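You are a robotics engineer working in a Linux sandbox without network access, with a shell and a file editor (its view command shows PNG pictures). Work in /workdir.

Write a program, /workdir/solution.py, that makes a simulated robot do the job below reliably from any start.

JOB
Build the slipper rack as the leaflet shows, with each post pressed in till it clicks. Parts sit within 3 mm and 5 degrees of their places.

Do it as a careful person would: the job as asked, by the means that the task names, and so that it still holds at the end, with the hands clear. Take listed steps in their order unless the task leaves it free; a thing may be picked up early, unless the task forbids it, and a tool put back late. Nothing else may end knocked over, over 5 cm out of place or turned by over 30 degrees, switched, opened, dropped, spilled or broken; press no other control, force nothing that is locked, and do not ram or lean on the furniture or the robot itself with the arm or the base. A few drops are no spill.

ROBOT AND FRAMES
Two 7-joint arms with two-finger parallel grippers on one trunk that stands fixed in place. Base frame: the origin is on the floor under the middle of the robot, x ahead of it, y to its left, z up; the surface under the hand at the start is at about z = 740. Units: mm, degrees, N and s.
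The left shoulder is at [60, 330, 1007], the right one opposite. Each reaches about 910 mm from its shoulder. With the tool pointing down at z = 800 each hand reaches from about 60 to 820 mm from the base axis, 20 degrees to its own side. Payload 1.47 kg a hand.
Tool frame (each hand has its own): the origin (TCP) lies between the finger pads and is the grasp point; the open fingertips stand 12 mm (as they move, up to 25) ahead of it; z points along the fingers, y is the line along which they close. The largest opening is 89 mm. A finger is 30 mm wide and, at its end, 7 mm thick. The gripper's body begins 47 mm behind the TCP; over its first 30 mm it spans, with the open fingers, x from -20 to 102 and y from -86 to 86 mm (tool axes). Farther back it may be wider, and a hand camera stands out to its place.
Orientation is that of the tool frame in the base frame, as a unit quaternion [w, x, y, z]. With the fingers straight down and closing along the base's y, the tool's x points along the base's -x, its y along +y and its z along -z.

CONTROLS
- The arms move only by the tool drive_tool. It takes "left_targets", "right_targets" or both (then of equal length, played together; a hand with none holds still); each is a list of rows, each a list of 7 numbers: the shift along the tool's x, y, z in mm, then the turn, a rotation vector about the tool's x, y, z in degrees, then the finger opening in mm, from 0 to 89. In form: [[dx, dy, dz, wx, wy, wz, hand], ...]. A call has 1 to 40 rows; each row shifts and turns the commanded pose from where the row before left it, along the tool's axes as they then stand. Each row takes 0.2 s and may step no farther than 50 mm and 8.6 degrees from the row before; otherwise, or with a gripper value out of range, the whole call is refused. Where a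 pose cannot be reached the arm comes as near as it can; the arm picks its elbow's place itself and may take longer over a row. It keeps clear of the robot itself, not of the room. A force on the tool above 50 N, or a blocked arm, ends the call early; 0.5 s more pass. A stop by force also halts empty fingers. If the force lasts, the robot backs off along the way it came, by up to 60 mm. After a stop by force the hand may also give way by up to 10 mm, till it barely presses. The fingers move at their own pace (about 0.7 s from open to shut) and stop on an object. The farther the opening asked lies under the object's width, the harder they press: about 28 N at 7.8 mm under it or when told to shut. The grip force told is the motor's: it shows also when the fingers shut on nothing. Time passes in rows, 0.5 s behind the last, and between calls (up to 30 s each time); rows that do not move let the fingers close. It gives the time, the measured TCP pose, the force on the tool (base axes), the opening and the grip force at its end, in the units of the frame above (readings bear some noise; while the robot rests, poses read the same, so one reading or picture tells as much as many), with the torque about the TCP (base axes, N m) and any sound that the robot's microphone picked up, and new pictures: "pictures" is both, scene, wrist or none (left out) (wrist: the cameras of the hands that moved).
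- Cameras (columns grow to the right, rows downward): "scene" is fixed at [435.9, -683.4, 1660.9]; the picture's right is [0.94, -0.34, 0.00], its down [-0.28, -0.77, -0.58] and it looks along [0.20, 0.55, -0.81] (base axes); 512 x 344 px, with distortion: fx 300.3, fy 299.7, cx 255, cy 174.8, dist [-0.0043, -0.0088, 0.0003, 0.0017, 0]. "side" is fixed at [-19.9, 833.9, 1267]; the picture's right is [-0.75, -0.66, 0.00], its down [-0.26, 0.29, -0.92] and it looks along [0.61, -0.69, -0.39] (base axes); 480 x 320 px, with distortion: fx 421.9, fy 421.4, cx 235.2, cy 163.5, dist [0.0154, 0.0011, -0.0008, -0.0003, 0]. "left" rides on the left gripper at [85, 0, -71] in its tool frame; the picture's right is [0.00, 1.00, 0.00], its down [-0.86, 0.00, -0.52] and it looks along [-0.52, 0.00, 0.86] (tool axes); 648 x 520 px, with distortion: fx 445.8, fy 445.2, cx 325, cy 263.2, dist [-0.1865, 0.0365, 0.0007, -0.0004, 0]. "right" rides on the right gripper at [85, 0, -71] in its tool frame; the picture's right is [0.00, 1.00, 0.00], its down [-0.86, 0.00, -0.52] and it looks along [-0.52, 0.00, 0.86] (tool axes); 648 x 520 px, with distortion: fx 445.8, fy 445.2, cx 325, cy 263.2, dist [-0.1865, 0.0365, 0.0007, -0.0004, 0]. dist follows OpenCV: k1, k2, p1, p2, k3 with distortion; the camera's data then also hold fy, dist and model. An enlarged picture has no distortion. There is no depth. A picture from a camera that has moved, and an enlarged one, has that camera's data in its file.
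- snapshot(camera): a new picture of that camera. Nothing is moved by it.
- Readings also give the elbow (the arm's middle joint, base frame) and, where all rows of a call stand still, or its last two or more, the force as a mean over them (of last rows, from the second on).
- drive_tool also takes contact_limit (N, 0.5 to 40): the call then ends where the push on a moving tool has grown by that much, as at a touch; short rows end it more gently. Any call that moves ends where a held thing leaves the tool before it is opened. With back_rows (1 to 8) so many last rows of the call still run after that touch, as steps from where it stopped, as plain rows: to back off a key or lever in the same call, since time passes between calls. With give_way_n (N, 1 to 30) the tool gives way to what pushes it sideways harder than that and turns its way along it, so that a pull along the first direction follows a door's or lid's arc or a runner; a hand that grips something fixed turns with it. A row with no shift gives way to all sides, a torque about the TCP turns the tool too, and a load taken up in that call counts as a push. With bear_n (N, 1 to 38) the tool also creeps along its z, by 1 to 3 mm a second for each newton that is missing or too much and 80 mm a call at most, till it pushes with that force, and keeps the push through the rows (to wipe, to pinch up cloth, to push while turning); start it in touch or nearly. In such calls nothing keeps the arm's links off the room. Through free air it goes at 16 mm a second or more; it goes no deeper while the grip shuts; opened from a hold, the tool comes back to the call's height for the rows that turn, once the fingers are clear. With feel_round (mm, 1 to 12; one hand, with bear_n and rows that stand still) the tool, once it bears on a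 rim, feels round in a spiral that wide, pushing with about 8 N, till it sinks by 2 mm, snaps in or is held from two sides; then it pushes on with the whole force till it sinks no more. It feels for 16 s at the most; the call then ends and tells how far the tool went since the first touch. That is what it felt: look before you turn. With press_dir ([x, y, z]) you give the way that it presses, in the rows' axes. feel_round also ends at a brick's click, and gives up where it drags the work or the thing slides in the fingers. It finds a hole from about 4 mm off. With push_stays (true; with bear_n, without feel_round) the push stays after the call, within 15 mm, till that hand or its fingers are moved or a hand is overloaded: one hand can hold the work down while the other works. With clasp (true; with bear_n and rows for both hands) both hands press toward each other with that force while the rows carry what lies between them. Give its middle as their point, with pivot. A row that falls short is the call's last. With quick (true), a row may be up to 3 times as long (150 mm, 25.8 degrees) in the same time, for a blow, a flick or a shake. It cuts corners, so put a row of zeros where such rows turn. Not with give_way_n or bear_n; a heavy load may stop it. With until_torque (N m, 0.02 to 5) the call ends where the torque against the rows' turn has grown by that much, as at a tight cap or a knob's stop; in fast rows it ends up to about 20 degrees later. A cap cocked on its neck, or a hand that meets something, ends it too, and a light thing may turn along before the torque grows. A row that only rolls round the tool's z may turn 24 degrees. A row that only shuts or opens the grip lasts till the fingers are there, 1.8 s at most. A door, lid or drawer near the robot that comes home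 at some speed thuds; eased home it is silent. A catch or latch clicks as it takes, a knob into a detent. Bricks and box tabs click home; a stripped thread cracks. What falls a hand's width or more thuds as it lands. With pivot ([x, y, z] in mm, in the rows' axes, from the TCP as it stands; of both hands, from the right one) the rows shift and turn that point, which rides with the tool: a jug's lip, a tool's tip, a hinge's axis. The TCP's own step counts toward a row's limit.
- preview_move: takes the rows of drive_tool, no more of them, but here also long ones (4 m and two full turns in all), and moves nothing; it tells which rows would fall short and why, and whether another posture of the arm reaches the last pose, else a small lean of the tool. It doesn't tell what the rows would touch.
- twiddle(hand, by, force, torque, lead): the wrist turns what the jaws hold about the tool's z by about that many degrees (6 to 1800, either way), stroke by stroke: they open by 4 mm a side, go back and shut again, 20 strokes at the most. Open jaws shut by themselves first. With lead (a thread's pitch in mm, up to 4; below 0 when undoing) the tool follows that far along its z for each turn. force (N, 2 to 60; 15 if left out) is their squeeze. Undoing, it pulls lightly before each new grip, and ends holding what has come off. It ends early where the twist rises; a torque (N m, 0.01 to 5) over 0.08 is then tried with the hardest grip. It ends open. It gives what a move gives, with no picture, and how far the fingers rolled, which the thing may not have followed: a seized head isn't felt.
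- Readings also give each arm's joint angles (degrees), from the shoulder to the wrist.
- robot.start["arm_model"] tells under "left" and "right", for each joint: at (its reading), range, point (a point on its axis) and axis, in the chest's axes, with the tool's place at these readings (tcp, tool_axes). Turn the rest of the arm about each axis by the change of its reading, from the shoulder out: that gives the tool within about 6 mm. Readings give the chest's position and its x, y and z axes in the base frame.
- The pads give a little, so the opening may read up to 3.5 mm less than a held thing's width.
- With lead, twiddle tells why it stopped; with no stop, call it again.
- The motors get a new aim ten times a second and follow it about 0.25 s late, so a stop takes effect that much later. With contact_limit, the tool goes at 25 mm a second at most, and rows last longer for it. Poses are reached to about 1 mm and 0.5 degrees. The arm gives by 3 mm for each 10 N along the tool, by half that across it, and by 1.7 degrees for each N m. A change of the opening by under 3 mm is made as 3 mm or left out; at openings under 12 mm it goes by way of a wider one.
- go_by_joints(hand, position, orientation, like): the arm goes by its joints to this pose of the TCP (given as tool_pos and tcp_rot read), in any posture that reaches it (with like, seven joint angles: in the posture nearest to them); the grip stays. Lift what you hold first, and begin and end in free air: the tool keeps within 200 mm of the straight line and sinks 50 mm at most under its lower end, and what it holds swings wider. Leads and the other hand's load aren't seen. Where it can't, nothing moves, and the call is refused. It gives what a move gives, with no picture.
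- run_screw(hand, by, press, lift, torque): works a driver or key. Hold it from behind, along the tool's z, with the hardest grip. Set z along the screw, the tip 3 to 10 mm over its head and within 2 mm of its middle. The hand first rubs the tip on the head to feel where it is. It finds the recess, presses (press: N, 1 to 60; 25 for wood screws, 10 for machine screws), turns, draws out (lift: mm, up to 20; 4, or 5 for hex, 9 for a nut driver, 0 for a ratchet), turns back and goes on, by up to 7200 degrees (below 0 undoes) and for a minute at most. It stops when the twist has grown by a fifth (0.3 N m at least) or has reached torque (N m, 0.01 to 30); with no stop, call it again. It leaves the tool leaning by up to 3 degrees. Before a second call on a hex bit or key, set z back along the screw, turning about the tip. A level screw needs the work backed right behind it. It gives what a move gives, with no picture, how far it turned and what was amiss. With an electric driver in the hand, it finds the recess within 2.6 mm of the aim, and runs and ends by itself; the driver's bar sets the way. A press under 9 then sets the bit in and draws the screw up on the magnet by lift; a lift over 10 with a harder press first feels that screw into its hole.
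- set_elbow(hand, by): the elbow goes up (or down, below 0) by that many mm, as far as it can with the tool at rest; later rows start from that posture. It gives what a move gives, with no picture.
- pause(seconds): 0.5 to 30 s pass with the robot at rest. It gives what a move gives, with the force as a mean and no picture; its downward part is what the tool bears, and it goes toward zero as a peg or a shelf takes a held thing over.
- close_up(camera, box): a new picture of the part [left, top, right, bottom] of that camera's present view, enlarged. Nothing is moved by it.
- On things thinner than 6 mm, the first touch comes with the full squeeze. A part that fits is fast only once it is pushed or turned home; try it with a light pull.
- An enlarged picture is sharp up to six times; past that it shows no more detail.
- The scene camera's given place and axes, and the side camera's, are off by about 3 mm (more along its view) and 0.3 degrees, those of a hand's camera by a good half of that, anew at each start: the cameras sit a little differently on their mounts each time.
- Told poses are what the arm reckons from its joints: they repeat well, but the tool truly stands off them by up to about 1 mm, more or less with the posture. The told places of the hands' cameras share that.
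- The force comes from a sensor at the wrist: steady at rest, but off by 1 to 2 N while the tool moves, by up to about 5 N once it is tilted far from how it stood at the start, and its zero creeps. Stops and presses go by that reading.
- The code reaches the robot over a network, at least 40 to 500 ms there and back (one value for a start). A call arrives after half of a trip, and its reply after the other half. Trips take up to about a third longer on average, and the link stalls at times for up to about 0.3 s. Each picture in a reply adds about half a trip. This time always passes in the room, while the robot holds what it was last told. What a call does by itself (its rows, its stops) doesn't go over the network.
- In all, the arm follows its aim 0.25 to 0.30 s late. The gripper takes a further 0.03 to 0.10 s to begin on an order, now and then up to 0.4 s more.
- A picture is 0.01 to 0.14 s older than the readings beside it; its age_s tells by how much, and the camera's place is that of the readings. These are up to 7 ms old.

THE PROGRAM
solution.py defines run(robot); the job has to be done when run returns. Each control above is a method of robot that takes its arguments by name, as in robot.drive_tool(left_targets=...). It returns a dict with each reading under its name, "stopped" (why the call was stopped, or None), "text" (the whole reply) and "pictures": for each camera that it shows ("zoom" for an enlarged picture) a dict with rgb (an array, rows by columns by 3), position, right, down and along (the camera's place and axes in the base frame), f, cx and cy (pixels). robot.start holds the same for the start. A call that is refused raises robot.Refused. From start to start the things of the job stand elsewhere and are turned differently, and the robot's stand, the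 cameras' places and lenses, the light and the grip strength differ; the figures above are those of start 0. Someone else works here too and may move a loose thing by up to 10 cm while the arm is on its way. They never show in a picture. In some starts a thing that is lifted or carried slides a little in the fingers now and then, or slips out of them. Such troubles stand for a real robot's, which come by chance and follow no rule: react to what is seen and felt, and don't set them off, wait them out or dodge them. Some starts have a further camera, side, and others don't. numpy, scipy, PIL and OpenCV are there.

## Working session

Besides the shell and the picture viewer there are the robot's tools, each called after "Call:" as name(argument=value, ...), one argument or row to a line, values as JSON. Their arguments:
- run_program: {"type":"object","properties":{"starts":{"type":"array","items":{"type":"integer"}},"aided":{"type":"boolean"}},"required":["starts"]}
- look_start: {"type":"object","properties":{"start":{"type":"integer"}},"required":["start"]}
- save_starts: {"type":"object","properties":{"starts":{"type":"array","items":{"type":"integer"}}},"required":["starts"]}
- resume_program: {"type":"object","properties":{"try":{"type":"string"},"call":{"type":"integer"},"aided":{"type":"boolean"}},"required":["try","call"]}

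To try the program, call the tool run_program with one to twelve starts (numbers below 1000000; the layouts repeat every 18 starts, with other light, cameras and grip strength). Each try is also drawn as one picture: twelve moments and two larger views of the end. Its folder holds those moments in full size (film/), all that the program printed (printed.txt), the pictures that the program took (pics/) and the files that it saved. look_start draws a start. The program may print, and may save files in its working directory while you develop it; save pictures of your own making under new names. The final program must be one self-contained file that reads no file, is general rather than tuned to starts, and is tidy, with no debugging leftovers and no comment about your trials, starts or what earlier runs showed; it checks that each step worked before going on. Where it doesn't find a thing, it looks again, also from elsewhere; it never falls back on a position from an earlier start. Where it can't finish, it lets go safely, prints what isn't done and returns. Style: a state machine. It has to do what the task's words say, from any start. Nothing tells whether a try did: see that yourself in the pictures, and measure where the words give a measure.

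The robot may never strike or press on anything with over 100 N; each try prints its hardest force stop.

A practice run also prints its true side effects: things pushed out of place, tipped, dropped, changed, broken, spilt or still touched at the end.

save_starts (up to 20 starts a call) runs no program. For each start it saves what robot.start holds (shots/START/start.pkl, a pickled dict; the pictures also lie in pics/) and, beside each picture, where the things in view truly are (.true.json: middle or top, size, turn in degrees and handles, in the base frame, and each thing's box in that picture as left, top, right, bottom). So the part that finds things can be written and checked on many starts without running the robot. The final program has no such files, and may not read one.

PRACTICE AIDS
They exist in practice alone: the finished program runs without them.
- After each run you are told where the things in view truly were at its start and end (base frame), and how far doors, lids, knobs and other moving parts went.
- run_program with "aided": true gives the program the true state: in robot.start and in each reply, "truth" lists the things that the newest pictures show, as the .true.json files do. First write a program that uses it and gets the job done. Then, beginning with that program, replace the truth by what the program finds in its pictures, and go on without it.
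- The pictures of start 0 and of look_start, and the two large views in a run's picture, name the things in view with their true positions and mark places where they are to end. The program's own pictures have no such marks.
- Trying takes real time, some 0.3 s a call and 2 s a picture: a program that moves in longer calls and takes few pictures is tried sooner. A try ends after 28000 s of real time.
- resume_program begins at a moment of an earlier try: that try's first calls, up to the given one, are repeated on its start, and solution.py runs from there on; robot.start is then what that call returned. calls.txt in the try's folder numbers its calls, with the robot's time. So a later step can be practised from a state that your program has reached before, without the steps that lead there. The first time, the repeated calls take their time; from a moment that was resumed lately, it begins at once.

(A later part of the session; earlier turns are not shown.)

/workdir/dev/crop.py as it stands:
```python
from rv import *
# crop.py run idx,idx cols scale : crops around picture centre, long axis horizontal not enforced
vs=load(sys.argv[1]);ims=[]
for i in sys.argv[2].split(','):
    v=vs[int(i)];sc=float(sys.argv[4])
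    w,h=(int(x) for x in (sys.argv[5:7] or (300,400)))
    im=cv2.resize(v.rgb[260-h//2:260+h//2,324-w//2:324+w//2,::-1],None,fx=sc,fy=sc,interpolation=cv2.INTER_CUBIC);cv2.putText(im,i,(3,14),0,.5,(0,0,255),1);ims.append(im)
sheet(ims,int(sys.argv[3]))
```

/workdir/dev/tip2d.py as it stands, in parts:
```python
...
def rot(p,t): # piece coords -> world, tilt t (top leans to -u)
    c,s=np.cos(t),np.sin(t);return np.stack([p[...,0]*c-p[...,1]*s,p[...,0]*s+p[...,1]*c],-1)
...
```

```bash
cd /workdir; r=$(ls runs | tail -1); grep -E 'TRY|GOT|NO PLAN|stray|Trouble|leant' runs/$r/log.txt | cut -c1-170;  grep -A9 -m2 'TRY' runs/$r/log.txt | cut -c1-150
```

```text
   stray teal mid [545.3 606.4 754.2] axis [8.9 4.5 0. ] roll -90 notch -0.05
TRY teal from -90 d 57 gap 3 force 0 hold [ 0.  16.  13.9] w 24.1 centre z 24.428672672938205 F [-0.9  1.  -0.1]
   stray teal mid [540.6 668.1 755.7] axis [-9.7  2.5 -0. ] roll -90 notch 0.13
GOT -90
NO PLAN
    raise Trouble(f"the fingers missed the {part.shape.name}")
<run_path>.Trouble: the fingers missed the teal
TRY teal from -90 d 57 gap 3 force 0 hold [ 0.  16.  13.9] w 24.1 centre z 24.428672672938205 F [-0.9  1.  -0.1]
    #196 l n2 [537.4 628.6 770.8] h-11.9 l56.9 F [-0.9  0.5  0.1] w 24.1 J 35 56 -62 122 -66 8 50 
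    #197 l n1 [537.8 629.8 772.7] h-11.5 l57.3 F [-0.1  2.1  2.7] w 29.0 J 35 57 -62 122 -66 8 51 
    #198 l n2 [537.8 629.8 772.7] h-11.5 l57.3 F [0.2 2.2 2.7] w 29.0 J 35 57 -62 122 -66 8 51 
    #199 l n5 [534.8 615.7 772.7] h-11.4 l57.3 F [-0.7  3.6  3.8] w 29.0 J 37 55 -62 124 -65 9 51 
    #200 l n2 [534.8 615.7 772.7] h-11.4 l57.3 F [-0.3  3.5  3.9] w 29.0 J 37 55 -62 124 -65 9 51 
    #201 l n10 [528.9 586.  772.8] h-11.5 l57.3 F [-0.2  3.5  5. ] w 29.0 J 42 53 -62 127 -64 12 51 
    #202 l n2 [528.9 586.  772.8] h-11.5 l57.3 F [0.2 3.5 4.8] w 29.0 J 42 53 -62 127 -64 12 51 
    #203 l n4 [528.6 584.7 815.4] h-11.6 l57.0 F [-0.6  0.8 -0.5] w 29.0 J 44 44 -65 130 -64 16 44 
    #204 l n15 [496.  561.9 941.7] h32.7 l31.2 F [-0.3  0.5 -0.5] w 88.9 J 120 10 -147 144 8 14 0 
```

```bash
cd /workdir; tail -n +4 runs/025_start46/log.txt | grep '#' | cut -c1-200 | sed -n '4,12p;20,40p'; python dev/crop.py 025_start46 2,3,4,5,6,7 3 0.7 600 520
```

```text
    #191 l n1 [546.7 604.6 768.4] h26.8 l0.3 F [0.2 0.3 0.1] w 24.1 J -16 33 -14 107 12 41 -11 
    #192 l n6 [546.3 605.2 808.3] h26.8 l0.2 F [ 0.1  0.3 -1.2] w 24.1 J -15 29 -16 107 10 45 -10 
    #193 l n13 [537.9 628.9 830.9] h-12.4 l57.0 F [-0.8  0.9 -0.4] w 24.1 J 38 45 -66 126 -66 12 41 
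    #194 l n13 [538. 628. 780.] h-12.4 l56.9 F [-0.7  0.5 -0.8] w 24.1 J 36 55 -63 123 -67 8 50 
    #195 l n12 [537.5 628.6 770.8] h-11.9 l56.9 F [-0.9  1.  -0.1] w 24.1 J 35 56 -62 122 -66 8 50 ['stopped in row 10 (left hand): the force o']
    #196 l n2 [537.4 628.6 770.8] h-11.9 l56.9 F [-0.9  0.5  0.1] w 24.1 J 35 56 -62 122 -66 8 50 
    #197 l n1 [537.8 629.8 772.7] h-11.5 l57.3 F [-0.1  2.1  2.7] w 29.0 J 35 57 -62 122 -66 8 51 
    #198 l n2 [537.8 629.8 772.7] h-11.5 l57.3 F [0.2 2.2 2.7] w 29.0 J 35 57 -62 122 -66 8 51 
    #199 l n5 [534.8 615.7 772.7] h-11.4 l57.3 F [-0.7  3.6  3.8] w 29.0 J 37 55 -62 124 -65 9 51 
    #207 l n0 [ 480.   540.2 1059.8] h25.0 l0.4 F [ 0.2  0.4 -0.5] w 88.9 J 149 2 -176 104 0 78 -2 
    #208 l n11 [522.5 678.4 941.7] h32.8 l31.1 F [-0.6  0.7 -0.1] w 88.9 J 116 -7 -153 127 -2 16 -4 
    #209 l n2 [522.5 678.5 941.9] h32.8 l31.1 F [-0.7  0.8 -0.4] w 88.9 J 116 -7 -153 127 -2 16 -4 
    #210 l n11 [ 480.3  540.  1060.7] h25.0 l0.4 F [-0.1  0.3  0.1] w 88.9 J 109 3 -137 104 2 78 -3 
    #211 l n0 [ 479.7  539.7 1059.8] h25.1 l0.4 F [-0.1  0.5  0. ] w 88.9 J -14 -2 -13 104 0 78 -1 
    #212 l n17 [533.9 644.5 821.3] h-14.6 l22.3 F [-0.4  0.6 -0.1] w 31.5 J -16 23 -16 119 -24 25 -23 
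    #213 l n13 [538.9 661.5 773.8] h-14.6 l22.1 F [-0.4  0.6  0.3] w 31.8 J -18 31 -16 116 -24 20 -23 
    #214 l n1 [539.1 661.5 775.1] h-14.6 l22.1 F [-0.8  0.5  2.7] w 27.6 J -18 31 -15 116 -24 20 -23 
    #215 l n1 [538.9 661.7 773.8] h-14.5 l21.9 F [-0.5  0.5  0.1] w 31.5 J -18 31 -15 116 -24 20 -23 
    #216 l n5 [534.7 643.3 820.4] h-14.6 l21.9 F [-0.2  0.5 -0.1] w 31.5 J -16 23 -15 119 -24 25 -23 
```

View /workdir/v/a.png

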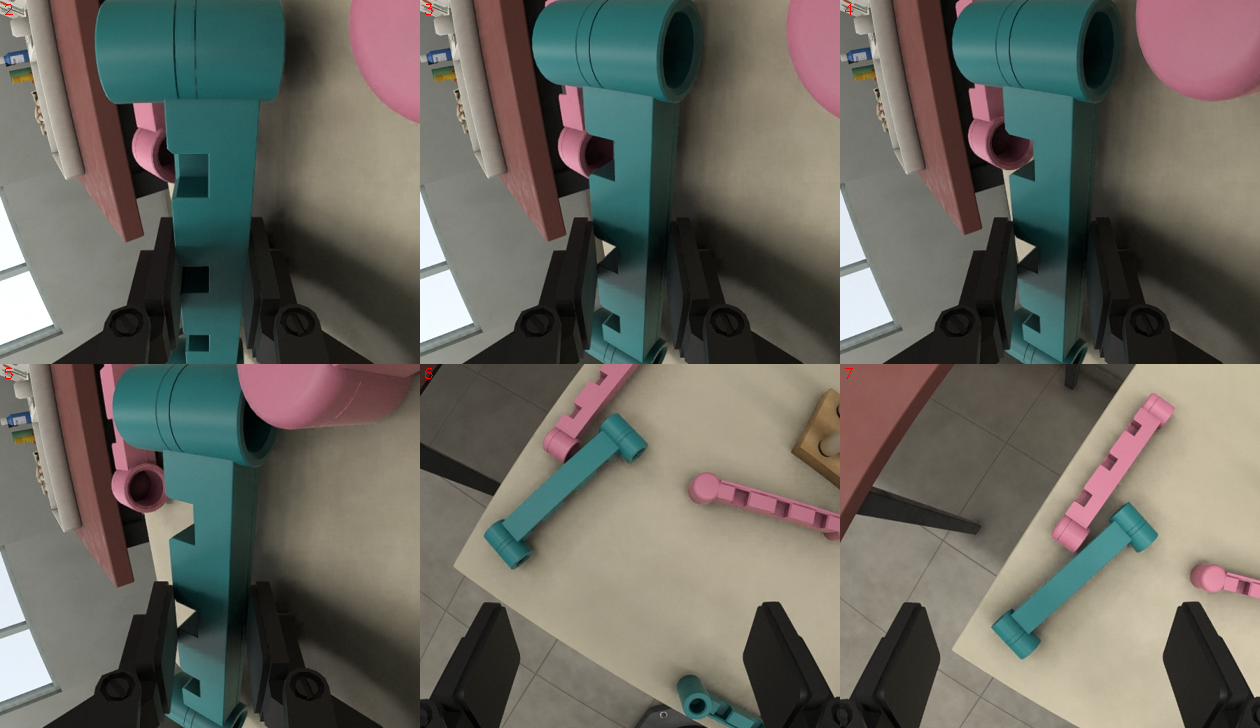

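```bash
cd /workdir
cat > dev/step2d.py <<'EOF'
import numpy as np
from tip2d import rot
rng=np.random.default_rng(1)
def sim(cases,reps=40):
    # case: round?, overhang of bar centre, gap over step, final opening, hand shift during opening, t0, teal
    C=np.repeat(np.array(cases,float),reps,0);N=len(C);rnd=C[:,0]>0;teal=C[:,6]>0;t0=C[:,5]
    H=np.where(teal,42,26.);com=np.c_[np.full(N,13.5),np.where(teal,18.5,15.5)+rng.uniform(-1,2,N)];I=np.where(teal,115,80.)
    mt=rng.uniform(.3,1,N);mf=rng.uniform(.7,1.5,N);t=np.radians(t0+rng.normal(0,1.5,N))
    boss=np.stack([np.c_[np.zeros(N)+a,H*b] for a in(0,27) for b in(0,1)],1)-com[:,None];oc=np.c_[np.full(N,13.5),H/2]-com
    bar=np.array([[5,5],[22,5],[5,28],[22,28.]])[None]-com[:,None];bc=np.array([13.5,16.5])-com
    x=-rot(bc,t);x[:,0]+=C[:,1]+rng.normal(0,1.2,N);x[:,1]+=22+C[:,2]+rng.uniform(-.5,1,N).clip(-C[:,2])-(x[:,None]+rot(boss,t[:,None]))[...,1].min(1)
    h0=x+rot(bc,t)-(0,10.);w0=np.where(t0==90,23,17.)+.6
    v=np.zeros((N,2));om=np.zeros(N);dt=4e-4;k=1.5e5;c=300;S=np.zeros((N,21));damp=rng.uniform(.25,.5,N)[:,None]
    def boxc(p,hx,hy):
        dx,dy=hx-abs(p[...,0]),hy-abs(p[...,1]);pen=np.minimum(dx,dy);isx=dx<dy
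        return pen,np.stack([np.sign(p[...,0])*isx,np.sign(p[...,1])*~isx],-1)
    for i in range(int(1.5/dt)):
        T=i*dt;w=np.minimum(C[:,3],w0+127*T);dw=127.*(w<C[:,3]);h=h0+np.c_[C[:,4]*np.clip((T-.6)/.5,0,1),np.zeros(N)];dh=np.c_[C[:,4]/.5*(.6<T<1.1),np.zeros(N)]
        P,Nn,pen,Vo,mu=[],[],[],[],[]
        def add(p,e,n,vo,m): P.append(p);pen.append(e);Nn.append(n+0*p);Vo.append(vo+0*p);mu.append(m[:,None]+0*e)
        p=rot(boss,t[:,None]);add(p,-(x[:,None]+p)[...,1],np.array([0,1.]),0,mt)
        e,n=boxc(x[:,None]+p-(-50,-28),50,50);add(p,np.where(rnd[:,None],-1,e),n,0,mt)
        R=np.where(rnd,6.5,.3);cc=np.c_[np.where(rnd,0,-.3),22-R];l=rot(cc-x,-t)-oc;q=np.clip(l,-np.c_[0*H+13.5,H/2],np.c_[0*H+13.5,H/2]);d=np.linalg.norm(l-q,axis=1)
        e2,n2=boxc(l,13.5,H/2);n=np.where(d[:,None]>0,(l-q)/np.maximum(d,1e-9)[:,None],n2)
        add(rot(q+oc,t)[:,None],np.where(d>0,R-d,R+e2)[:,None],-rot(n,t)[:,None],0,mt)
        pb=rot(bar,t[:,None])
        for s in(-1,1):
            vo=(dh+np.c_[s*dw/2,0*w])[:,None]
            e,n=boxc(x[:,None]+pb-h[:,None]-np.c_[s*(w/2+3.5),0*w+20][:,None],3.5,20);add(pb,e,n,vo,mf)
            tips=h[:,None]+np.stack([np.c_[s*(w/2+o),0*w] for o in(0,7)],1)
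            e,n=boxc(rot(tips-x[:,None],-t[:,None])-bc[:,None],8.5,11.5);add(tips-x[:,None],e,-rot(n,t[:,None]),vo,mf)
        P,Nn,pen,Vo,mu=(np.concatenate(a,1) for a in(P,Nn,pen,Vo,mu))
        vr=v[:,None]+om[:,None,None]*np.stack([-P[...,1],P[...,0]],-1)-Vo
        Tn=np.stack([-Nn[...,1],Nn[...,0]],-1);vn=(vr*Nn).sum(-1);vt=(vr*Tn).sum(-1)
        F=np.maximum(0,k*pen-c*vn*damp*2)*(pen>0);S=np.clip(S+k*vt*dt,-mu*F,mu*F);Ft=-np.clip(S+.3*c*vt,-mu*F,mu*F)
        f=F[...,None]*Nn+Ft[...,None]*Tn
        v+=dt*(f.sum(1)+(0,-9810));om+=dt*(P[...,0]*f[...,1]-P[...,1]*f[...,0]).sum(1)/I;x+=dt*v;t+=dt*om
    return (t0-np.degrees(t)).reshape(-1,reps),(x+rot(bc,t))[:,0].reshape(-1,reps)
if __name__=='__main__':
    cases=[(r,o,g,80,0,90,tl) for r in(0,1) for tl in(0,1) for o in(4,7,10,13) for g in(0,5)]
    a,u=sim(cases)
    for c,a,u in zip(cases,a,u):
        ok=abs(a-90)<8
        print('rod ' if c[0] else 'edge','teal' if c[6] else 'pink','over',c[1],'gap',c[2],'| up %.2f lean %.2f stay %.2f over %.2f'%(ok.mean(),((a>12)&(a<82)).mean(),(a<12).mean(),(a>98).mean()),'u',np.percentile(u[ok],[10,90]).round() if ok.any() else '')
EOF
time python dev/step2d.py
```

```text
edge pink over 4 gap 0 | up 1.00 lean 0.00 stay 0.00 over 0.00 u [22. 27.]
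edge pink over 4 gap 5 | up 1.00 lean 0.00 stay 0.00 over 0.00 u [23. 31.]
edge pink over 7 gap 0 | up 0.95 lean 0.00 stay 0.05 over 0.00 u [24. 28.]
edge pink over 7 gap 5 | up 0.90 lean 0.00 stay 0.10 over 0.00 u [27. 32.]
edge pink over 10 gap 0 | up 0.40 lean 0.00 stay 0.60 over 0.00 u [27. 29.]
edge pink over 10 gap 5 | up 0.28 lean 0.00 stay 0.72 over 0.00 u [27. 31.]
edge pink over 13 gap 0 | up 0.00 lean 0.00 stay 1.00 over 0.00 u 
edge pink over 13 gap 5 | up 0.00 lean 0.00 stay 1.00 over 0.00 u 
edge teal over 4 gap 0 | up 0.95 lean 0.00 stay 0.05 over 0.00 u [22. 25.]
edge teal over 4 gap 5 | up 0.88 lean 0.00 stay 0.10 over 0.03 u [21. 30.]
edge teal over 7 gap 0 | up 1.00 lean 0.00 stay 0.00 over 0.00 u [24. 27.]
edge teal over 7 gap 5 | up 1.00 lean 0.00 stay 0.00 over 0.00 u [25. 32.]
edge teal over 10 gap 0 | up 1.00 lean 0.00 stay 0.00 over 0.00 u [27. 31.]
edge teal over 10 gap 5 | up 1.00 lean 0.00 stay 0.00 over 0.00 u [28. 33.]
edge teal over 13 gap 0 | up 1.00 lean 0.00 stay 0.00 over 0.00 u [30. 35.]
edge teal over 13 gap 5 | up 1.00 lean 0.00 stay 0.00 over 0.00 u [31. 35.]
rod  pink over 4 gap 0 | up 1.00 lean 0.00 stay 0.00 over 0.00 u [21. 28.]
rod  pink over 4 gap 5 | up 0.88 lean 0.00 stay 0.03 over 0.10 u [21. 28.]
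rod  pink over 7 gap 0 | up 1.00 lean 0.00 stay 0.00 over 0.00 u [21. 27.]
rod  pink over 7 gap 5 | up 1.00 lean 0.00 stay 0.00 over 0.00 u [23. 30.]
rod  pink over 10 gap 0 | up 0.90 lean 0.00 stay 0.10 over 0.00 u [26. 31.]
rod  pink over 10 gap 5 | up 0.85 lean 0.00 stay 0.15 over 0.00 u [27. 35.]
rod  pink over 13 gap 0 | up 0.33 lean 0.00 stay 0.68 over 0.00 u [31. 34.]
rod  pink over 13 gap 5 | up 0.07 lean 0.00 stay 0.93 over 0.00 u [30. 35.]
rod  teal over 4 gap 0 | up 0.85 lean 0.00 stay 0.15 over 0.00 u [21. 29.]
rod  teal over 4 gap 5 | up 0.75 lean 0.00 stay 0.23 over 0.03 u [21. 35.]
rod  teal over 7 gap 0 | up 0.97 lean 0.00 stay 0.00 over 0.03 u [20. 28.]
rod  teal over 7 gap 5 | up 0.90 lean 0.00 stay 0.00 over 0.10 u [23. 37.]
rod  teal over 10 gap 0 | up 1.00 lean 0.00 stay 0.00 over 0.00 u [28. 30.]
rod  teal over 10 gap 5 | up 1.00 lean 0.00 stay 0.00 over 0.00 u [28. 35.]
rod  teal over 13 gap 0 | up 1.00 lean 0.00 stay 0.00 over 0.00 u [28. 32.]
rod  teal over 13 gap 5 | up 1.00 lean 0.00 stay 0.00 over 0.00 u [30. 36.]
real	0m11.842s
user	0m11.598s
sys	0m0.336s
```

```bash
cd /workdir; wc -l src/*.py; ls runs | tail -30
```

```text
  225 src/a_geometry.py
  131 src/b_parts.py
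  295 src/c_vision.py
  224 src/d_finding.py
  261 src/e_arm.py
  192 src/f_planning.py
  544 src/g_builder.py
 1872 total
018_start27
019_start28
019_start29
019_start30
019_start31
019_start32
019_start33
019_start34
019_start35
019_start36
019_start42
019_start44
019_start45
020_start46
020_start47
020_start48
020_start49
020_start50
020_start51
020_start52
020_start53
020_start54
020_start55
020_start61
020_start62
021_start46
022_start46
023_start46
024_start46
025_start46
```

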